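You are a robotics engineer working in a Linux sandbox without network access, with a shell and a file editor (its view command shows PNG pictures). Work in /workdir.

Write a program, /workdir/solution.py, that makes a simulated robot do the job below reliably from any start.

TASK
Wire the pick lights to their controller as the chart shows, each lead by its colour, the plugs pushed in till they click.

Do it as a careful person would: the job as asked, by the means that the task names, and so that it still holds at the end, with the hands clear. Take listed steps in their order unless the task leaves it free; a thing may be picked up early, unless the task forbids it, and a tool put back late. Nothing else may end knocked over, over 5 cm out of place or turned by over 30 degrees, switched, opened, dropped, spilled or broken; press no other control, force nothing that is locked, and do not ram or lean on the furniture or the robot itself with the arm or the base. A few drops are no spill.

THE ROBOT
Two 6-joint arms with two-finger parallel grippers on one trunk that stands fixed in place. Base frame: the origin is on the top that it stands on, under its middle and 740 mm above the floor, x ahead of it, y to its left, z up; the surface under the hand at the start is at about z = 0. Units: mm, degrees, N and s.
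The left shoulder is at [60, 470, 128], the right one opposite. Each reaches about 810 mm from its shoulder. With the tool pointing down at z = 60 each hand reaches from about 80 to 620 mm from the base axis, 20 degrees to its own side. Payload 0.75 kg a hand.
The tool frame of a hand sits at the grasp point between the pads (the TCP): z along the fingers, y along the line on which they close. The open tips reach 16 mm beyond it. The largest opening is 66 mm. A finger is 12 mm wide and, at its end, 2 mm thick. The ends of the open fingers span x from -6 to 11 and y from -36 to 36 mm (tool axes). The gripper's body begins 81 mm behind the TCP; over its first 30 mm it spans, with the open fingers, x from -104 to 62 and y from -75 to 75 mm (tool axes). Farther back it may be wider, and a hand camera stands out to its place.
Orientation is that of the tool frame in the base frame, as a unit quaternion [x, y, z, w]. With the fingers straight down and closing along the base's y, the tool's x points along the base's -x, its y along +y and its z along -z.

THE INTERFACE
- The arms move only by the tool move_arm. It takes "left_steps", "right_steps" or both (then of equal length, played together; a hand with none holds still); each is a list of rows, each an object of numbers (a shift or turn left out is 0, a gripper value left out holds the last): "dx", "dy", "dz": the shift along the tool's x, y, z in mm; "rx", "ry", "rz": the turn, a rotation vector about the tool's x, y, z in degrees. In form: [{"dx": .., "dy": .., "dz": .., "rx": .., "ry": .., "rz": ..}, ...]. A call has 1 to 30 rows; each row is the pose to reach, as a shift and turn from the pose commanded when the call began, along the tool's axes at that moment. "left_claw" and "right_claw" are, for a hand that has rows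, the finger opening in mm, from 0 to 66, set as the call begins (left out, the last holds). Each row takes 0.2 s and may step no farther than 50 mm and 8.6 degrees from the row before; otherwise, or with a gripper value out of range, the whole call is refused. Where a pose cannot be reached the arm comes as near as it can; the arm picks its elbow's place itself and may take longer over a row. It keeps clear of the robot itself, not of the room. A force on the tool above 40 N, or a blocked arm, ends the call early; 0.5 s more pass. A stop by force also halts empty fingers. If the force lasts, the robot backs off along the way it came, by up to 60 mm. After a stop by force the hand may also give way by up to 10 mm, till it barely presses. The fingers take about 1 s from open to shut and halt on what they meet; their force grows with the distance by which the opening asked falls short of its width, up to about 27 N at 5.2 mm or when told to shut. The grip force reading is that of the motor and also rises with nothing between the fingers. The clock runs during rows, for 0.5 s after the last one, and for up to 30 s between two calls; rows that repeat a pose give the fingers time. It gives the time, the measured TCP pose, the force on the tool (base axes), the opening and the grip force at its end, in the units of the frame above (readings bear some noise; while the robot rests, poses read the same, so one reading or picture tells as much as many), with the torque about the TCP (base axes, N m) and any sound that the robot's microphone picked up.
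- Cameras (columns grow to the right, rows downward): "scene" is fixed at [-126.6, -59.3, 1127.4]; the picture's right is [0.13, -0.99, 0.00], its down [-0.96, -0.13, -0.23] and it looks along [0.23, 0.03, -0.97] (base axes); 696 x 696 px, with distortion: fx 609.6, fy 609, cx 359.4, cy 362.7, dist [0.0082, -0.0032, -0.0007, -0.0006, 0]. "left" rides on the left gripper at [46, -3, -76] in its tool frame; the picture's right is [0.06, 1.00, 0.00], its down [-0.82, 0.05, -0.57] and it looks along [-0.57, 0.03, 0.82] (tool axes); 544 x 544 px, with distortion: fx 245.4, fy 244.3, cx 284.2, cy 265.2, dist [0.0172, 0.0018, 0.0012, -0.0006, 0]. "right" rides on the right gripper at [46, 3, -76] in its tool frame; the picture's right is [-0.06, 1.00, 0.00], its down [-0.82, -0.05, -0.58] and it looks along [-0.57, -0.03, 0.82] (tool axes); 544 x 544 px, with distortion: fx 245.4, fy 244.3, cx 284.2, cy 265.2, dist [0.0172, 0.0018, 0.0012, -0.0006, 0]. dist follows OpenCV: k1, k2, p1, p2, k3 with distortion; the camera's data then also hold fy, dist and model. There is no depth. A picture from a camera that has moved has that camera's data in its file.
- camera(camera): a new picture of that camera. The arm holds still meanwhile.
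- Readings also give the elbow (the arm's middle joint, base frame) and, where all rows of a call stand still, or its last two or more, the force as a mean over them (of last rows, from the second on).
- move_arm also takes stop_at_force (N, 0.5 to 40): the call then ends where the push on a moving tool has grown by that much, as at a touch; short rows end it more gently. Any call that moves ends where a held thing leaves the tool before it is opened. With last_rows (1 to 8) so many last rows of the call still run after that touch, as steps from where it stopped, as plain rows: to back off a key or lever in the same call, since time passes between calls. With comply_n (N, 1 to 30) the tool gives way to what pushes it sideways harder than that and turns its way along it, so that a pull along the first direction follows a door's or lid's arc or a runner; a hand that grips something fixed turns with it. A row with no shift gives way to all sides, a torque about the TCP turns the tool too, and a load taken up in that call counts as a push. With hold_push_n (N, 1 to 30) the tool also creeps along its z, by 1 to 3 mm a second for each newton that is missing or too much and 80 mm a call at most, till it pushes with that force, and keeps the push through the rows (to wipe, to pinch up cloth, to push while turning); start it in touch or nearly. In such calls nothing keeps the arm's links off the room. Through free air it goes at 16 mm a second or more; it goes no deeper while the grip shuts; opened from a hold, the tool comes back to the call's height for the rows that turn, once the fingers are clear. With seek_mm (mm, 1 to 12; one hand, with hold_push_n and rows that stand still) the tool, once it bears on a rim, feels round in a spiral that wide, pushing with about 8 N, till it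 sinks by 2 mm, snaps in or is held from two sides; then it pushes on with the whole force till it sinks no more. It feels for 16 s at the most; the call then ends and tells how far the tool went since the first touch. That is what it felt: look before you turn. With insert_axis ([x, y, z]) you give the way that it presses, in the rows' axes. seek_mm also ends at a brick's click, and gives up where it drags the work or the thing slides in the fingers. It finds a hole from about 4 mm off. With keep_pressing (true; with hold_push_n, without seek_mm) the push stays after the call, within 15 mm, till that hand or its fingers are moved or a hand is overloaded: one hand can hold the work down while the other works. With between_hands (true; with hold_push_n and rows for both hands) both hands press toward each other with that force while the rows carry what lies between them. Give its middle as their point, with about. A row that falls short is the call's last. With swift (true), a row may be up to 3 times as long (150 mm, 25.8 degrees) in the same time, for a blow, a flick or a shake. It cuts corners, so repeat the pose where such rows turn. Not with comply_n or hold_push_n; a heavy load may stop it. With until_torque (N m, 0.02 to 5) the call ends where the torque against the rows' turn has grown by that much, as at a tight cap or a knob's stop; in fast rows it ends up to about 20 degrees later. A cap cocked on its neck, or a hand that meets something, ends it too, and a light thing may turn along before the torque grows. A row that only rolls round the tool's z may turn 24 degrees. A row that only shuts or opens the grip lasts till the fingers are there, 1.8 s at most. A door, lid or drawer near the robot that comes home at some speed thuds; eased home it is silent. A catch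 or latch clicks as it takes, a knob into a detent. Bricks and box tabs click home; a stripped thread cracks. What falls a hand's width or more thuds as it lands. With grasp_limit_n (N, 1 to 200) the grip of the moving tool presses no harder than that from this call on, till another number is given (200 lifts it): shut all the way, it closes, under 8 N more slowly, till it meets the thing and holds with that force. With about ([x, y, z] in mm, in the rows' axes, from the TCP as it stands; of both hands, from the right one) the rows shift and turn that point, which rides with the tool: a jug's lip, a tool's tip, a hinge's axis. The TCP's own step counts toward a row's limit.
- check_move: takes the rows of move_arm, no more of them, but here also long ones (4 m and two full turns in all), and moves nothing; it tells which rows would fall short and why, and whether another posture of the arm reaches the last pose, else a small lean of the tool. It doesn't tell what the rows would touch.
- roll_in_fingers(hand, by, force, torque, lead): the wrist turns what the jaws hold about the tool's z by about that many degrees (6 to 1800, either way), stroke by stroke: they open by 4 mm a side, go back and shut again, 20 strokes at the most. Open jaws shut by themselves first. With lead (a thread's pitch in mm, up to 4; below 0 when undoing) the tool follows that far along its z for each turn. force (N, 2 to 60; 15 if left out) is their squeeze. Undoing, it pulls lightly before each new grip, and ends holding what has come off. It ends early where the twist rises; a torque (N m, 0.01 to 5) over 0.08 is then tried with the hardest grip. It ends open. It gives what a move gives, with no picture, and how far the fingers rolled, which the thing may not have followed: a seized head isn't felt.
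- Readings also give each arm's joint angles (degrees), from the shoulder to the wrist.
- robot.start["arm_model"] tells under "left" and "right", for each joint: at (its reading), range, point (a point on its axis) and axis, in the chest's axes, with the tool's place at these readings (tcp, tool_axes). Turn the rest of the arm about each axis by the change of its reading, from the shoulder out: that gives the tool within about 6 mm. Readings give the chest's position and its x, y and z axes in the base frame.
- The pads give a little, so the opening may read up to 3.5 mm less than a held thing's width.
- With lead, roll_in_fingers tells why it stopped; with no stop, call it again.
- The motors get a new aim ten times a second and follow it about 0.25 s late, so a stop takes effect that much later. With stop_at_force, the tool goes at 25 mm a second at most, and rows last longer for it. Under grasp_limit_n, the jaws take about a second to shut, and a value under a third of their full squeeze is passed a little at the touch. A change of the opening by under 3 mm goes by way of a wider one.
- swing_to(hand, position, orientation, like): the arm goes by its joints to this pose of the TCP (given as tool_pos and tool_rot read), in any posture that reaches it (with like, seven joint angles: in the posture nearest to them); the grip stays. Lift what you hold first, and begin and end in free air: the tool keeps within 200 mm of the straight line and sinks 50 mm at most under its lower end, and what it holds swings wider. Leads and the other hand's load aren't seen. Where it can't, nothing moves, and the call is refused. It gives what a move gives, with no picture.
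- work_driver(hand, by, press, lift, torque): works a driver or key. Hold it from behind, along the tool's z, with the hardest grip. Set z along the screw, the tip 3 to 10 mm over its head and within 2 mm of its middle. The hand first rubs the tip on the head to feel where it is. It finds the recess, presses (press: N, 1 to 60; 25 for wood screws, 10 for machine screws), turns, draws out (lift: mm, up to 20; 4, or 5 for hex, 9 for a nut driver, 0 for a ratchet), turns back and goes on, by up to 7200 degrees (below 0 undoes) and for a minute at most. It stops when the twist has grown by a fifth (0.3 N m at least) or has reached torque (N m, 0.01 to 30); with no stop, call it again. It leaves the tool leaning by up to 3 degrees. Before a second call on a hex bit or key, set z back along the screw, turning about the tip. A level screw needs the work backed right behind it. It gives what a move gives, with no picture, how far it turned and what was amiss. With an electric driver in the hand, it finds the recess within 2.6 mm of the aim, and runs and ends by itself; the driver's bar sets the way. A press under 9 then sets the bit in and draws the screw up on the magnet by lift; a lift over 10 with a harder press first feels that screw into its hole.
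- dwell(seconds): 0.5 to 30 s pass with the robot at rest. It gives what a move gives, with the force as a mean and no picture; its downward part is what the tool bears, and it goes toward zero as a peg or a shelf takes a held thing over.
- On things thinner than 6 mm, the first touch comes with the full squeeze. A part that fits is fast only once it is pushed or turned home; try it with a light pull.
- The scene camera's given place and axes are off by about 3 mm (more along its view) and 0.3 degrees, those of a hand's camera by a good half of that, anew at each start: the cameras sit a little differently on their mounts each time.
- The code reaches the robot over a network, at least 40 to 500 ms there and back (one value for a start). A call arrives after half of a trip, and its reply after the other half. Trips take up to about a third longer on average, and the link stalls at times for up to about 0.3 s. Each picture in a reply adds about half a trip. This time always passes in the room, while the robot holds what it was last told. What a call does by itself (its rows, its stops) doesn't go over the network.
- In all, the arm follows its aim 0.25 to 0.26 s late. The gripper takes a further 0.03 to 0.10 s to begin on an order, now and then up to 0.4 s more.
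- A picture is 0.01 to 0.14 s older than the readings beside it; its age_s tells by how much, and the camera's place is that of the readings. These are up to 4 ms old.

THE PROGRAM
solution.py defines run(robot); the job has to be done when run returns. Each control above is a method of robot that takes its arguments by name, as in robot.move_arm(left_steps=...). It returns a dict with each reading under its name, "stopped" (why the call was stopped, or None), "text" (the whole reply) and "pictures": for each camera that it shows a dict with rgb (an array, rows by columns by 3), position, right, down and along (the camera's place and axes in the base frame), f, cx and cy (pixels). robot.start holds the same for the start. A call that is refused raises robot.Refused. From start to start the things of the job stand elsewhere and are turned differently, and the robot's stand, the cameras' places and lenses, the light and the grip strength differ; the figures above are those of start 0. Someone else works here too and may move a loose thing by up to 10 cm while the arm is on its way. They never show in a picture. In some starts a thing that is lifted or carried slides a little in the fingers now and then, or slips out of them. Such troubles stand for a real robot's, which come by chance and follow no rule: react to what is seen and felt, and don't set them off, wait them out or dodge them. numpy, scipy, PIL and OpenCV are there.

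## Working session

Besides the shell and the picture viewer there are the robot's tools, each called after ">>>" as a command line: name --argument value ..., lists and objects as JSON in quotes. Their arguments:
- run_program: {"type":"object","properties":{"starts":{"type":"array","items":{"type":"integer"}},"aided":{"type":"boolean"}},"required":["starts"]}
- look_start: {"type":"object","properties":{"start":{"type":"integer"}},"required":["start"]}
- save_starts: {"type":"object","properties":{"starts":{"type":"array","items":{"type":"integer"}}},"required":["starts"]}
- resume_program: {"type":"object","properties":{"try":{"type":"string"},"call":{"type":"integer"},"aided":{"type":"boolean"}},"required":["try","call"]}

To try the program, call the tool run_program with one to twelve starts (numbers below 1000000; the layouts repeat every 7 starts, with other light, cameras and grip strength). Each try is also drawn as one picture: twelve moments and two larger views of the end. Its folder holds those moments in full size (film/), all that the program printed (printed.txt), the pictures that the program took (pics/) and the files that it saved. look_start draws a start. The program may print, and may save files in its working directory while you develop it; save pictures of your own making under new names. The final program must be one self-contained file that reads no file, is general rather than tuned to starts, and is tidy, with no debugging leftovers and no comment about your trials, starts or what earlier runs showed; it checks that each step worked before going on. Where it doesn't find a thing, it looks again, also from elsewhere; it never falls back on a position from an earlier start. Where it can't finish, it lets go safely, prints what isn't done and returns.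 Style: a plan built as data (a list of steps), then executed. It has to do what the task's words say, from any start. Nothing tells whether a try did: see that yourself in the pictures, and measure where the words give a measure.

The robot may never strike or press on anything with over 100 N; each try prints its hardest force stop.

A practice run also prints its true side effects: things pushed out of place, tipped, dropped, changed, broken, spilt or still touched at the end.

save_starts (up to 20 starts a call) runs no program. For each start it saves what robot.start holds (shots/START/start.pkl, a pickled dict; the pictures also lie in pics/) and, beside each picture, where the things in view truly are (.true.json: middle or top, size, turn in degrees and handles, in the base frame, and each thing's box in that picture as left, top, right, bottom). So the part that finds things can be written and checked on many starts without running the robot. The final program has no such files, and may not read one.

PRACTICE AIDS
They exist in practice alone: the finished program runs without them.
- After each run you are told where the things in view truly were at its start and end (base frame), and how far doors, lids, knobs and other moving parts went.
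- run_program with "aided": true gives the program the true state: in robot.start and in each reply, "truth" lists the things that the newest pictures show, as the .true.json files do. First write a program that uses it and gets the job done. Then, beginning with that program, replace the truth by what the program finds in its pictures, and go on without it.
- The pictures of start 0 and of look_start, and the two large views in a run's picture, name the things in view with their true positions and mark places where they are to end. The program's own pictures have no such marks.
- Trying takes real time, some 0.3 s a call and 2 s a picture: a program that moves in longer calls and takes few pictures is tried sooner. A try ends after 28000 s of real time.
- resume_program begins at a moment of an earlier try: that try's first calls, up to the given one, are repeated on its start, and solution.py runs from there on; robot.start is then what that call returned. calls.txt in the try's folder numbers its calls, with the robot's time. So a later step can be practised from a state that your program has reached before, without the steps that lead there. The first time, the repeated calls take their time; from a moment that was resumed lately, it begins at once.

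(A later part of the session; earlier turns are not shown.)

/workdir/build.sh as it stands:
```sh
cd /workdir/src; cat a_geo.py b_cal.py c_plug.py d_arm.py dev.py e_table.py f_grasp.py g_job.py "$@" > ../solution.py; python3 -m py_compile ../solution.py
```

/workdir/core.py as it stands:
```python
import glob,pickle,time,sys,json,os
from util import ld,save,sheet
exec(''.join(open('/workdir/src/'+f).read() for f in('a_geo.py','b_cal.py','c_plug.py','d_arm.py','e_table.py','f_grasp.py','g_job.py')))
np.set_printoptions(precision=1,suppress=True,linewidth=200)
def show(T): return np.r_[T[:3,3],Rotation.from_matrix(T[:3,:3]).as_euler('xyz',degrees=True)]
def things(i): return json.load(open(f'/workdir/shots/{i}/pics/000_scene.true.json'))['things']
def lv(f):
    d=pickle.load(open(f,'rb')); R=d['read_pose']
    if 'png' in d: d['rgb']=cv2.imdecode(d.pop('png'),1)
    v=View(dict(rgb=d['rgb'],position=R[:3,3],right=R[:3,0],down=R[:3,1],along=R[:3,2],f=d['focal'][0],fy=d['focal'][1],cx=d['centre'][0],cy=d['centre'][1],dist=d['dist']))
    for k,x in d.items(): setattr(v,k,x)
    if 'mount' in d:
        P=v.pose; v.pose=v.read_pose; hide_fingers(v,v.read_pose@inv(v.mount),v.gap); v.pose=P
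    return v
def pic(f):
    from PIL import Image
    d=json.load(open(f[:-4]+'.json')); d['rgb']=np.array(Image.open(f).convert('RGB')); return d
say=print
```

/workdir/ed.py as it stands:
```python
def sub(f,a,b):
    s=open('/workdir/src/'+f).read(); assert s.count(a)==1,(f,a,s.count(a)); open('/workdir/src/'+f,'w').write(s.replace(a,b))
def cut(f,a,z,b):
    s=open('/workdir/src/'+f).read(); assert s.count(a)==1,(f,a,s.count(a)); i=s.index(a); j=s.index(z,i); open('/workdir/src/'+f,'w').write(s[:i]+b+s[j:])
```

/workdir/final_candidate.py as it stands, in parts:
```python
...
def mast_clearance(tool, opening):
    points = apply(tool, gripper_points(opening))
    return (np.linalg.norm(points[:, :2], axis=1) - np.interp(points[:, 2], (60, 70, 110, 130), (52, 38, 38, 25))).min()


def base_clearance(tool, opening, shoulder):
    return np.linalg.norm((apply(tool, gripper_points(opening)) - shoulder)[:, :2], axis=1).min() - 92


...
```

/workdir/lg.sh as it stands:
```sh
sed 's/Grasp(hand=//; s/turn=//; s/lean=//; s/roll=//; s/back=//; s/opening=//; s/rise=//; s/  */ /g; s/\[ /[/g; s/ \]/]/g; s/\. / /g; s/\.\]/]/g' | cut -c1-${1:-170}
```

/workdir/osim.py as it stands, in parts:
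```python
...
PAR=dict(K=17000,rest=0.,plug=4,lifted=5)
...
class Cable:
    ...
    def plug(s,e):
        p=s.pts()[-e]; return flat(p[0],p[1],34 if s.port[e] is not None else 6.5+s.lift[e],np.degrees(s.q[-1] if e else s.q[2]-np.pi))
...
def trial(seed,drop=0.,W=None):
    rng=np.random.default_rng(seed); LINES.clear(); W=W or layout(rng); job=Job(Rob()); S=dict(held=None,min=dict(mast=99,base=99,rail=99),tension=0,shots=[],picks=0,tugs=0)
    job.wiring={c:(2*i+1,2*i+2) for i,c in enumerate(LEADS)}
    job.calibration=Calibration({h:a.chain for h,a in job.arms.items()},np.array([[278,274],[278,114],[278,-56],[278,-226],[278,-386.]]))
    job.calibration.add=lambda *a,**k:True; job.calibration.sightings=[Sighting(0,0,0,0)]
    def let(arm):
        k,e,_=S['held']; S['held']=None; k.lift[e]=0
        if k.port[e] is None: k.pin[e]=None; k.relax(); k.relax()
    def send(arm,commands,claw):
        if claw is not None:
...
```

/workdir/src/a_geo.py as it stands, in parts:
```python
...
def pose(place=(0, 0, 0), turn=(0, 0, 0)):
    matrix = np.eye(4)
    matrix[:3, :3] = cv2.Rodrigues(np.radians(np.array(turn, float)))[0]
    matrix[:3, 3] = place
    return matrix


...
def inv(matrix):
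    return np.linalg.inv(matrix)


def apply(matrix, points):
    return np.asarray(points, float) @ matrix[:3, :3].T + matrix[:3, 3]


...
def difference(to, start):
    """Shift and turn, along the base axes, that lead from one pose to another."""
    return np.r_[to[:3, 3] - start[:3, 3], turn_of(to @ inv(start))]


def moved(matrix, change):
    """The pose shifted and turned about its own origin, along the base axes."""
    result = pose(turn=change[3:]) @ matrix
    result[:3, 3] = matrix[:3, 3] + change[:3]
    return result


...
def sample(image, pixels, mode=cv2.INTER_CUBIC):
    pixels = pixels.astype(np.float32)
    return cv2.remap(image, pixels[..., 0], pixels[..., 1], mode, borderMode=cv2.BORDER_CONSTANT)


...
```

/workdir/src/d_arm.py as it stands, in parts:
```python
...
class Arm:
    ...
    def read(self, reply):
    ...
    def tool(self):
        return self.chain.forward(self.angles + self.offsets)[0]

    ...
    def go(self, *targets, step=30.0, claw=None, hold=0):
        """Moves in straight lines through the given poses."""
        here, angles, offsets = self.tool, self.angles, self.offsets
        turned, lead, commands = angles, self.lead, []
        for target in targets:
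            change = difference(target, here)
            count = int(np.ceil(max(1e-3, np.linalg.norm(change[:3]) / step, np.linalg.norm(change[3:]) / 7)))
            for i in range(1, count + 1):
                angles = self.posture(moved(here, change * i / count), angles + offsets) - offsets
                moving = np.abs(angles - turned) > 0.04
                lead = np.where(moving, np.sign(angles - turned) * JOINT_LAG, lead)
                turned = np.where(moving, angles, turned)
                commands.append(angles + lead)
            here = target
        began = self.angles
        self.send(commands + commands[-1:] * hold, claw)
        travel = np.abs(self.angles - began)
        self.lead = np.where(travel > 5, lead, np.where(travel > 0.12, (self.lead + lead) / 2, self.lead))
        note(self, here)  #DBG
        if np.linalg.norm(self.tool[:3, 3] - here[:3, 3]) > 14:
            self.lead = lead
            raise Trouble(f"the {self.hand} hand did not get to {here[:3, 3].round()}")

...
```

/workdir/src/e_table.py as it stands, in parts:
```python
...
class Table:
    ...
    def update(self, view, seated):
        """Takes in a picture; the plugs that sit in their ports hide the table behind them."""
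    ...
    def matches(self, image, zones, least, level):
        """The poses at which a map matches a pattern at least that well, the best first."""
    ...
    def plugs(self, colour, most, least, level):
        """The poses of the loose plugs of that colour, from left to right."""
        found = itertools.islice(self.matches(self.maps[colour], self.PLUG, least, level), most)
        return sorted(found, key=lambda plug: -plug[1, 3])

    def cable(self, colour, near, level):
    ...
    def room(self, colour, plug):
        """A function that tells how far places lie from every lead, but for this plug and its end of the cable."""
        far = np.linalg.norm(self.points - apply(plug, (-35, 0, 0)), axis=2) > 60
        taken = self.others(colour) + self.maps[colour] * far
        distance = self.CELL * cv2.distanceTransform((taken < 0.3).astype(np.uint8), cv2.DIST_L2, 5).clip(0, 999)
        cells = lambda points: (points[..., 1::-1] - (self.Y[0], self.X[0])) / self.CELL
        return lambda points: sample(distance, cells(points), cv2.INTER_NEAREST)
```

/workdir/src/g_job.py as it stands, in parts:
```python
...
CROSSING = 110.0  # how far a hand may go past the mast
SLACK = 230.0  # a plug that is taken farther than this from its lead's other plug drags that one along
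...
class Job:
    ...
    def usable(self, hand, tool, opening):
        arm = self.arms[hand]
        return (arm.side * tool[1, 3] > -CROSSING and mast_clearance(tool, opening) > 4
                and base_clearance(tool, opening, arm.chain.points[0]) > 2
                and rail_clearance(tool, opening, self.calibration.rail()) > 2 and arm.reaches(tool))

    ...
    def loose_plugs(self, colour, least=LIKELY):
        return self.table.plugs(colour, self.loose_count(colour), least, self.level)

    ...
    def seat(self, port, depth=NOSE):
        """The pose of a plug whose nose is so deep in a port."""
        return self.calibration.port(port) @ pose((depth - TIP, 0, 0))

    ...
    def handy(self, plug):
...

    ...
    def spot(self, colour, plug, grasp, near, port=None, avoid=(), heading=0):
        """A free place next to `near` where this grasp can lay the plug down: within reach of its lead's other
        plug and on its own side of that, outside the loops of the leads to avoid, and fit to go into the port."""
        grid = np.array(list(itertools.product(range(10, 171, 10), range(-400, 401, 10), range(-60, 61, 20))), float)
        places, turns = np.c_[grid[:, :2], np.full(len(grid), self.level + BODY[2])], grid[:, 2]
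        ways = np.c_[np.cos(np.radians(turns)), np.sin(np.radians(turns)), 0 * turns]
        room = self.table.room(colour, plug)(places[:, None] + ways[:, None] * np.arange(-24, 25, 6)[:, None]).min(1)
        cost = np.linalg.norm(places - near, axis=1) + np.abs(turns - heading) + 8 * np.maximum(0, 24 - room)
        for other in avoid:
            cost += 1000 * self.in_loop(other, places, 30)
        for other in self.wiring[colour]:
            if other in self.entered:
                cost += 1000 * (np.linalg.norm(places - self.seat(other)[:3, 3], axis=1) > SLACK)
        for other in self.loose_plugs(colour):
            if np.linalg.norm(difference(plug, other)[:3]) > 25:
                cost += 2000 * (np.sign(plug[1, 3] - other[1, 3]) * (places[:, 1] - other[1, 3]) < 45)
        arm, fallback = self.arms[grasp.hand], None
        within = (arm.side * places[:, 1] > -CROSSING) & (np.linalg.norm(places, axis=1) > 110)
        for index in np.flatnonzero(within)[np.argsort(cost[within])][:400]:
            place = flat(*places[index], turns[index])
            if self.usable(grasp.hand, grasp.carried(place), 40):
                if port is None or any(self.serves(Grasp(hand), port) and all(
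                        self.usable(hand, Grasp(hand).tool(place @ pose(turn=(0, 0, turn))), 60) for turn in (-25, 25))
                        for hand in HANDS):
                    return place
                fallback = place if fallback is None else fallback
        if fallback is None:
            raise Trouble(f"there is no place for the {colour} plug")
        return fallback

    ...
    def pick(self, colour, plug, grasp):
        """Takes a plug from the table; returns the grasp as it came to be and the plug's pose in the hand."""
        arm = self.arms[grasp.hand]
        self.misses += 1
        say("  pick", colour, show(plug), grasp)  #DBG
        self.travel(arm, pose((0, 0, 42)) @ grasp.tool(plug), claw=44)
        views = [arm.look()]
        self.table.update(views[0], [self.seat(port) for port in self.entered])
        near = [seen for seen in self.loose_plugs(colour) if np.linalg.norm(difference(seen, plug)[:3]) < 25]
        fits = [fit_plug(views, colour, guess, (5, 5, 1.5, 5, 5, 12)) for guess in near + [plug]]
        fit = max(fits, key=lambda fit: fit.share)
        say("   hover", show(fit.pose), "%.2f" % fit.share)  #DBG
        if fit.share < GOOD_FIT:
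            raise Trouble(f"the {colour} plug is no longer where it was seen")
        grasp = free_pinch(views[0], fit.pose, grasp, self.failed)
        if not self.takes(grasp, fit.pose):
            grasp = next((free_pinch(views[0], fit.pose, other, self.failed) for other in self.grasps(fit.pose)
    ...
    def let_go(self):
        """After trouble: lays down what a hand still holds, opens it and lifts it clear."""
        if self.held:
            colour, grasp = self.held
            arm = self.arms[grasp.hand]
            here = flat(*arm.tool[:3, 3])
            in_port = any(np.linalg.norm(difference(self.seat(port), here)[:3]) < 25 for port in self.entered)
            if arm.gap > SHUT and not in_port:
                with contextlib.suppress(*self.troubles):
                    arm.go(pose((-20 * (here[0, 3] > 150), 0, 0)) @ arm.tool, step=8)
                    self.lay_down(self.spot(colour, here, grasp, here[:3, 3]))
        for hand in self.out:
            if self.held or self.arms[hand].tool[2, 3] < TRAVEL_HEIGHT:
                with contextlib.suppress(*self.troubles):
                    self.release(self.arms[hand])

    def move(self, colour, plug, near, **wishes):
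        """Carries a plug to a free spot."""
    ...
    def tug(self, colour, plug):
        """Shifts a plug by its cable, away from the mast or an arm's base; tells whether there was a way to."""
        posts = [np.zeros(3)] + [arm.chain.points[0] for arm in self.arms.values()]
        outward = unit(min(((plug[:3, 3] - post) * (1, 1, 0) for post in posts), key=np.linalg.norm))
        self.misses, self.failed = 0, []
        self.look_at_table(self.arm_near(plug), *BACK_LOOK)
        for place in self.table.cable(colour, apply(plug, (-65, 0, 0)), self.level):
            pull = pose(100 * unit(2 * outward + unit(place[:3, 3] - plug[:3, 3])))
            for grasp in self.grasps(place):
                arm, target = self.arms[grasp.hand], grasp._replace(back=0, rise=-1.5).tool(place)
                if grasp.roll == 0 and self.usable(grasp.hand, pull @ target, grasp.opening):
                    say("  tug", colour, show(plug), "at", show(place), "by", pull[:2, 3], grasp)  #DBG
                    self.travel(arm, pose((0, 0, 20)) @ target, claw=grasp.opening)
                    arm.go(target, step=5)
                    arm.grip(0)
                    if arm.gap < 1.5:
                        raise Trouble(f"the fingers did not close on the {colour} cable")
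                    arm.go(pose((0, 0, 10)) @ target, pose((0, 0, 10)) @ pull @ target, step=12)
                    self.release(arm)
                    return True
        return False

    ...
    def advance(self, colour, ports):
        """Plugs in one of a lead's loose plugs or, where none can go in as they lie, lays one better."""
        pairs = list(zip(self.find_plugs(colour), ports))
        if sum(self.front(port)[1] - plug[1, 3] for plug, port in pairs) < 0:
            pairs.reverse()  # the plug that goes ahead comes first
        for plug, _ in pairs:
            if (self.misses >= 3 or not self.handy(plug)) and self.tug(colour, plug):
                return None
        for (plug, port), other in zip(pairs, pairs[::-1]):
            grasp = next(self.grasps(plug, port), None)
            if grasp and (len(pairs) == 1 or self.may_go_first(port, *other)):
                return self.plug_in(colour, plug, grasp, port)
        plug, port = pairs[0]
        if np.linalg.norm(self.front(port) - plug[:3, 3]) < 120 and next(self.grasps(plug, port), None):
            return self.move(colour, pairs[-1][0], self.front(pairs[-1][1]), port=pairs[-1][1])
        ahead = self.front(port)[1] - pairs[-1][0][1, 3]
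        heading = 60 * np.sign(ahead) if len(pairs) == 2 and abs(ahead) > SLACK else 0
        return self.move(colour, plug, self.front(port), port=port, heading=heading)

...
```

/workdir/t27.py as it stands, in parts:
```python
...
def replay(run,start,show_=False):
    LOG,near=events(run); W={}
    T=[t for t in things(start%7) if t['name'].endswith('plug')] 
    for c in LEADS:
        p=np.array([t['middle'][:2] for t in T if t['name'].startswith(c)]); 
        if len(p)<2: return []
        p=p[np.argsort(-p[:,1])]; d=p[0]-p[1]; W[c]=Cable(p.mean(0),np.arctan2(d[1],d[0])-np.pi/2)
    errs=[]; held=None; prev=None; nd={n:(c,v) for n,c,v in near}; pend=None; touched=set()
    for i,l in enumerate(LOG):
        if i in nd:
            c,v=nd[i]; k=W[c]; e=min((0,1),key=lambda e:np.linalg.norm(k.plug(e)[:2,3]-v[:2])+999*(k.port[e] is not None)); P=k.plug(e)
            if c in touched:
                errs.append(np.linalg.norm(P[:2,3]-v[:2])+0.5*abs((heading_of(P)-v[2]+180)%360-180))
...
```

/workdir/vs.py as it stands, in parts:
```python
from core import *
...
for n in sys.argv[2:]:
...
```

```bash
cd /workdir; sed -i "s/t\['middle'\]/t['centre']/" t27.py; (python3 t27.py "itertools.product((8000,17000,35000,70000),(0,),(2,6),(5,9))" > o0.txt 2>&1 & python3 t27.py "itertools.product((8000,17000,35000,70000),(1,),(2,6),(5,9))" > o1.txt 2>&1 & wait); paste o0.txt o1.txt
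```

```text
(8000, 0, 2, 5) 54 mean 67 median 53	(8000, 1, 2, 5) 54 mean 48 median 44
(8000, 0, 2, 9) 54 mean 67 median 53	(8000, 1, 2, 9) 54 mean 48 median 43
(8000, 0, 6, 5) 54 mean 62 median 41	(8000, 1, 6, 5) 54 mean 47 median 37
(8000, 0, 6, 9) 54 mean 59 median 41	(8000, 1, 6, 9) 54 mean 46 median 37
(17000, 0, 2, 5) 54 mean 77 median 66	(17000, 1, 2, 5) 54 mean 52 median 44
(17000, 0, 2, 9) 54 mean 76 median 65	(17000, 1, 2, 9) 54 mean 51 median 42
(17000, 0, 6, 5) 54 mean 58 median 44	(17000, 1, 6, 5) 54 mean 43 median 34
(17000, 0, 6, 9) 54 mean 58 median 44	(17000, 1, 6, 9) 54 mean 43 median 32
(35000, 0, 2, 5) 54 mean 116 median 84	(35000, 1, 2, 5) 54 mean 54 median 36
(35000, 0, 2, 9) 54 mean 115 median 82	(35000, 1, 2, 9) 54 mean 52 median 35
(35000, 0, 6, 5) 54 mean 76 median 59	(35000, 1, 6, 5) 54 mean 53 median 36
(35000, 0, 6, 9) 54 mean 75 median 58	(35000, 1, 6, 9) 54 mean 52 median 37
(70000, 0, 2, 5) 54 mean 179 median 143	(70000, 1, 2, 5) 54 mean 63 median 44
(70000, 0, 2, 9) 54 mean 177 median 140	(70000, 1, 2, 9) 54 mean 61 median 41
(70000, 0, 6, 5) 54 mean 124 median 83	(70000, 1, 6, 5) 54 mean 47 median 29
(70000, 0, 6, 9) 54 mean 123 median 83	(70000, 1, 6, 9) 54 mean 46 median 28
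```

```bash
cd /workdir; (python3 t27.py "itertools.product((25000,50000,100000),(1,),(6,12,25),(7,))" > o0.txt 2>&1 & python3 t27.py "[(50000,1,8,7)]" v > o1.txt 2>&1 & wait); cat o0.txt; sh lg.sh < o1.txt | sed 's/0.._start//' | paste - - | column -t -s$'\t'
```

```text
(25000, 1, 6, 7) 54 mean 45 median 30
(25000, 1, 12, 7) 54 mean 36 median 23
(25000, 1, 25, 7) 54 mean 36 median 21
(50000, 1, 6, 7) 54 mean 52 median 33
(50000, 1, 12, 7) 54 mean 46 median 33
(50000, 1, 25, 7) 54 mean 35 median 24
(100000, 1, 6, 7) 54 mean 50 median 29
(100000, 1, 12, 7) 54 mean 44 median 22
(100000, 1, 25, 7) 54 mean 42 median 29bash: column: command not found
```

```bash
cd /workdir; python3 t27.py "[(35000,1,16,7)]" v | sh lg.sh | sed 's/0.._start//; s/\.[0-9]//g' | paste - - -
```

```text
200 yellow [43 -330 -78] [35 -323 -71]	200 yellow [153 -302 -9] [149 -297 -8]	200 green [105 78 -62] [102 67 -63]
200 red [167 -88 -50] [171 -112 -49]	200 blue [41 200 91] [64 107 114]	200 blue [138 -97 3] [171 -51 -27]
200 blue [172 -52 18] [160 -27 19]	201 green [88 51 -66] [98 28 -78]	201 red [142 -192 -65] [134 -200 -62]
201 red [149 98 16] [149 97 55]	201 red [156 -12 -29] [176 -7 -3]	201 yellow [90 -208 -7] [149 -172 -6]
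201 yellow [151 -180 43] [107 -336 6]	201 blue [77 205 85] [60 221 94]	201 blue [144 -95 -8] [148 -100 -51]
201 blue [174 -47 21] [173 -48 6]	205 yellow [130 -321 -24] [131 -322 -5]	205 blue [171 197 -3] [175 196 -0]
205 green [169 71 -51] [169 62 -43]	205 red [134 -98 -63] [141 -128 -63]	205 blue [22 192 -18] [19 187 -42]
205 blue [72 209 84] [145 229 78]	205 blue [134 -106 24] [142 -100 -50]	205 blue [174 -52 6] [176 -57 0]
209 green [167 56 -58] [170 -4 -72]	209 red [145 96 58] [144 98 61]	209 red [135 -97 -64] [130 -159 -81]
209 yellow [102 -206 13] [138 -171 -2]	209 yellow [140 -177 39] [120 -328 27]	209 blue [32 196 94] [13 213 105]
209 blue [138 -96 4] [171 -50 -4]	209 blue [173 -51 20] [188 -126 44]	1064 yellow [97 -158 63] [89 -149 63]
1064 green [152 63 -67] [144 57 -54]	1064 red [158 -93 -52] [156 -95 -47]	1064 blue [84 189 72] [70 227 92]
1064 blue [139 -101 8] [140 -97 -49]	1064 blue [171 -62 15] [171 -60 -1]	1066 yellow [132 -322 -24] [132 -322 -9]
1066 blue [173 195 -3] [175 196 -0]	1066 green [169 70 -50] [169 62 -44]	1066 red [134 -94 -62] [140 -127 -65]
1066 blue [22 188 -18] [19 185 -43]	1066 blue [73 205 85] [145 229 79]	1066 blue [133 -109 20] [138 -100 -55]
1066 blue [170 -48 14] [171 -51 5]	1052 yellow [132 -322 -25] [131 -322 -7]	1052 blue [172 197 -3] [175 196 -0]
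1052 green [170 71 -51] [169 62 -44]	1052 red [139 -101 -61] [140 -127 -64]	1052 blue [25 189 -19] [22 185 -42]
1052 blue [71 209 86] [146 228 78]	1052 blue [133 -98 20] [138 -101 -54]	1052 blue [171 -45 10] [169 -52 5]
(35000, 1, 16, 7) 54 mean 36 median 26		
```

```bash
cd /workdir; grep -n "view\|travel\|lay down\|  pick " runs/029_start201/log.txt | sh lg.sh 70 | sed 's/ err.*//' | grep -A12 -B6 "travel<move"; grep -n "" runs/029_start201/calls.txt | wc -l; ls runs/029_start201/film | head -20
```

```text
379: view 73
389: pick yellow [99.5 -255 6.2 0 0 0] 'right', 0, 15, 0, 5, 30, 1)
390:406 r travel<pick [94 -255 61]
391: view 74
396: view 75
401: view 76
403:418 r travel<move [145 -30 57]
404: lay down [150 -170 6.2 0 0 0]
405:420 r travel<lay_down [145 -170 35]
409:429 r travel<look_at_table [135 -175 205]
410: view 77
412: view 78
417: pick yellow [90.5 -208.5 6.2 0 0 -10] 'right', 0, 15, 0, 5, 30, 1
418:436 r travel<pick [85 -208 61]
419: view 79
424: view 80
429: view 81
431:450 r travel<insert [177 -337 44]
433: view 82
401
00_0s.png
01_23s.png
02_64s.png
03_96s.png
04_122s.png
05_174s.png
06_228s.png
07_317s.png
08_392s.png
09_487s.png
10_676s.png
11_730s.png
```

```bash
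cd /workdir; python3 vs.py 029_start201 73 76 77 78
```

```text
(no output)
```

View /workdir/v/s.png

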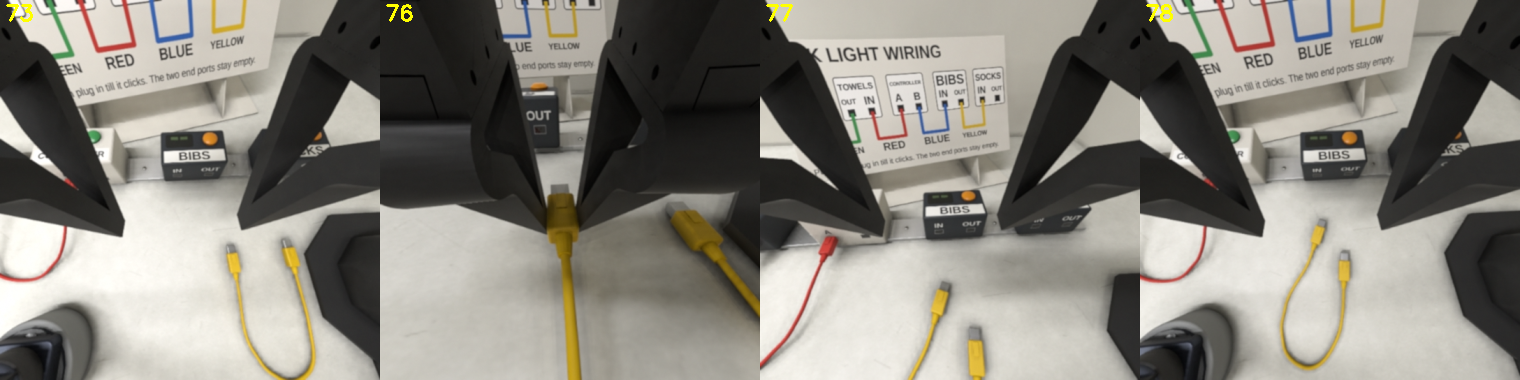

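```bash
cd /workdir; python3 - <<'EOF'
from ed import *
sub('e_table.py','''        """The poses of the loose plugs of that colour, from left to right."""
        found = itertools.islice(self.matches(self.maps[colour], self.PLUG, least, level), most)
        return sorted(found, key=lambda plug: -plug[1, 3])
''','''        """The poses of the loose plugs of that colour. First comes the left one: it has the lead on its right."""
        found = itertools.islice(self.matches(self.maps[colour], self.PLUG, least, level), most)
        middle = np.average(self.points.reshape(-1, 3), 0, self.maps[colour].ravel() + 1e-9)
        return sorted(found, key=lambda plug: apply(inv(plug), middle)[1] - 0.3 * plug[1, 3])
''')
sub('g_job.py','''        for other in self.loose_plugs(colour):
            if np.linalg.norm(difference(plug, other)[:3]) > 25:
                cost += 2000 * (np.sign(plug[1, 3] - other[1, 3]) * (places[:, 1] - other[1, 3]) < 45)
''','''        loose = self.loose_plugs(colour)
        if len(loose) == 2:
            side, other = max(zip((-1, 1), loose), key=lambda pair: distance(pair[1], plug))
            cost += 2000 * (side * (places[:, 1] - other[1, 3]) < 45)
''')
sub('a_geo.py','''def moved(''','''def distance(first, second):
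    return np.linalg.norm(first[:3, 3] - second[:3, 3])


def moved(''')
sub('e_table.py','''        distance = self.CELL * cv2''','''        gaps = self.CELL * cv2''')
sub('e_table.py','sample(distance, cells','sample(gaps, cells')
sub('g_job.py','np.linalg.norm(difference(seen, plug)[:3]) < 25','distance(seen, plug) < 25')
sub('g_job.py','np.linalg.norm(difference(self.seat(port), here)[:3]) < 25','distance(self.seat(port), here) < 25')
sub('d_arm.py','np.linalg.norm(self.tool[:3, 3] - here[:3, 3]) > 14','distance(self.tool, here) > 14')
sub('g_job.py','pull = pose(100 *','pull = pose(70 *')
sub('g_job.py','''        return (arm.side * tool[1, 3] > -CROSSING and mast_clearance(tool, opening) > 4
                and base_clearance(tool, opening, arm.chain.points[0]) > 2
''','''        return (-arm.side * tool[1, 3] < np.clip(tool[0, 3] - 25, 0, CROSSING) and mast_clearance(tool, opening) > 4
                and base_clearance(tool, opening, arm.chain.points[0]) > 2
''')
sub('g_job.py','''        for plug, _ in pairs:
            if (self.misses >= 3 or not self.handy(plug)) and self.tug(colour, plug):
                return None
''','''        for (plug, port), (other, other_port) in zip(pairs, pairs[::-1]):
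            if self.misses >= 3 or not self.handy(plug):
                if self.misses < 6 and port != other_port and distance(plug, other) < 150 and self.handy(other):
                    aside = (150, plug[1, 3] + SLACK * (port - other_port), 0)
                    return self.move(colour, other, aside, port=other_port)
                if self.tug(colour, plug):
                    return None
''')
s=open('osim.py').read()
s=s.replace("rng=np.random.default_rng(seed);","rng=np.random.default_rng(seed); PAR.update(dict(zip(('K','rest','plug','lifted'),[(35000,1,16,7),(17000,1,2,7),(70000,1,6,9),(17000,0,6,5),(100000,1,12,9)][seed%5])));")
open('osim.py','w').write(s)
EOF
sh build.sh; cat > osum.sh <<'EOF'
cat o0.txt o1.txt | sort -n > o.txt; echo "ok $(grep -c ' ok ' o.txt) of $(wc -l < o.txt)"; awk '{p+=$4;t+=$8;if($6>s)s=$6}END{print "picks",p/NR,"tugs",t/NR,"span",s}' o.txt; grep "FAIL\|TWIST\|CLEAR\|troubles\|Error\|tugs [3-9]\|picks 1[7-9]\|picks [2-9][0-9]" o.txt | sed 's/rouble(.//g; s/the //g' | cut -c1-200
EOF
(python3 osim.py "range(0,100,2)" > o0.txt 2>&1 & python3 osim.py "range(1,100,2)" > o1.txt 2>&1 & wait); sh osum.sh
```

```text
Still running in the background as job /tmp/bash_jobs.1000/9c7e93d1652c (pid 17370).
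```

```bash
cd /workdir; cat /tmp/bash_jobs.1000/9c7e93d1652c/stdout /tmp/bash_jobs.1000/9c7e93d1652c/stderr
```

```text
ok 99 of 100
picks 12.57 tugs 0.42 span 299
26 ok picks 14 span 277 tugs 1 troubles 6 {"blue plug is no longer where it was seen')"}
41 ok picks 11 span 239 tugs 2 troubles 6 {"blue plug is no longer where it was seen')"}
55 FAIL picks 33 span 134 tugs 0
66 ok picks 15 span 238 tugs 1 TWIST {'blue': 1}
71 ok picks 13 span 274 tugs 1 TWIST {'blue': 1}
86 ok picks 15 span 278 tugs 1 TWIST {'blue': 1}
87 ok picks 13 span 236 tugs 0 troubles 2 {'blue plug is out of this hand\'s reach")'}
```

```bash
cd /workdir; grep "  pick \|lay down\|STEP plug" os/55.txt | sh lg.sh 100 | sed 's/ 6.5 0 0//g; s/, 5, 30, 1)//' | sed -n '12,22p'; for s in 26 41 87; do echo == $s; grep -B7 TROUBLE os/$s.txt | grep -v "^--" | sh lg.sh 100 | sed 's/ 6.5 0 0//g; s/, 5, 30, 1)//' | head -8; done; for s in 66 71 86; do echo == $s; grep "  pick blue\|lay down\|tug" os/$s.txt | grep -A1 blue | grep -v "^--" | sh lg.sh 100 | sed 's/ 6.5 0 0//g; s/, 5, 30, 1)//' | tr '\n' ';'; done; python3 osim.py draw 55:3:5 66:10:5 71:8:5 86:10:5 26:9:5 41:7:5
```

```text
 pick yellow [159.5 -307.5 0] 'right', 0, 15, 0
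 lay down [160 -310 0]
 pick yellow [159.5 -307.5 0] 'right', 0, 15, 0
 lay down [160 -310 0]
 pick yellow [159.5 -307.5 0] 'right', 0, 15, 0
 lay down [160 -310 0]
 pick yellow [159.5 -307.5 0] 'right', 0, 15, 0
 lay down [160 -310 0]
 pick yellow [159.5 -307.5 0] 'right', 0, 15, 0
 lay down [160 -310 0]
 pick yellow [159.5 -307.5 0] 'right', 0, 15, 0
== 26
CLEAR rail -16 left [210 375 215 -180 -20 -180]
 match [159.5 -64.5 100] 0.88
 match [138.5 -75 160] 0.71
 pick blue [159.5 -64.5 100] 'right', 0, 15, -10
 match [159.5 -67.5 90] 0.88
 match [140 -75 170] 0.66
 hover [140 -75 170] 0.10
TROUBLE Trouble('the blue plug is no longer where it was seen')
== 41
CLEAR rail -16 left [210 375 215 -180 -20 -180]
 match [159.5 -64.5 100] 0.88
 match [140 -75 160] 0.70
 pick blue [159.5 -64.5 100] 'right', 0, 15, -10
 match [158 -64.5 100] 0.88
 match [140 -75 170] 0.65
 hover [140 -75 170] 0.10
TROUBLE Trouble('the blue plug is no longer where it was seen')
== 87
 tip [13 -0.4 -0.1]
 in port 5 [13 -0 0] 0.80 latched
 match [195.5 -75 -120] 0.90
 match [195.5 -75 -120] 0.90
 pick blue [195.5 -75 -120] 'left', 0, -5, 10
 match [203 -63 50] 0.90
 hover [206.3 -67.2 39.7] 0.80
TROUBLE Trouble("the blue plug is out of this hand's reach")
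== 66
 pick blue [128 261 10] 'left', 0, 15, 0; lay down [40 270 0]; pick blue [41 268.5 10] 'left', 0, 15, 0; lay down [130 90 0]; pick blue [129.5 84 -30] 'left', 0, 15, 0; lay down [140 -100 -60]; pick blue [92 228 90] 'left', 0, 15, 10; lay down [170 -40 0]; pick blue [161 -55.5 -50] 'right', 0, 15, 0; pick blue [128 -153 -40] 'right', 0, 15, 0;== 71
 pick blue [9.5 232.5 -10] 'left', 0, 15, 0; lay down [140 -100 -60]; pick blue [48.5 223.5 100] 'left', 0, 15, 20; lay down [170 -50 0]; pick blue [140 -75 160] 'right', 0, 15, -10; lay down [170 20 0]; pick blue [155 -70.5 -70] 'right', 0, 15, 0; pick blue [177.5 -97.5 20] 'right', 0, 15, 0;== 86
 pick blue [56 147 10] 'left', 0, 15, 0; lay down [140 -100 -60]; pick blue [29 213 100] 'left', 0, 15, 20; lay down [170 -50 0]; pick blue [176 -91.5 -50] 'right', 0, 15, 0; lay down [170 30 0]; pick blue [164 -66 -60] 'right', 0, 15, 0; pick blue [179 -72 40] 'right', 0, 15, 0;
```

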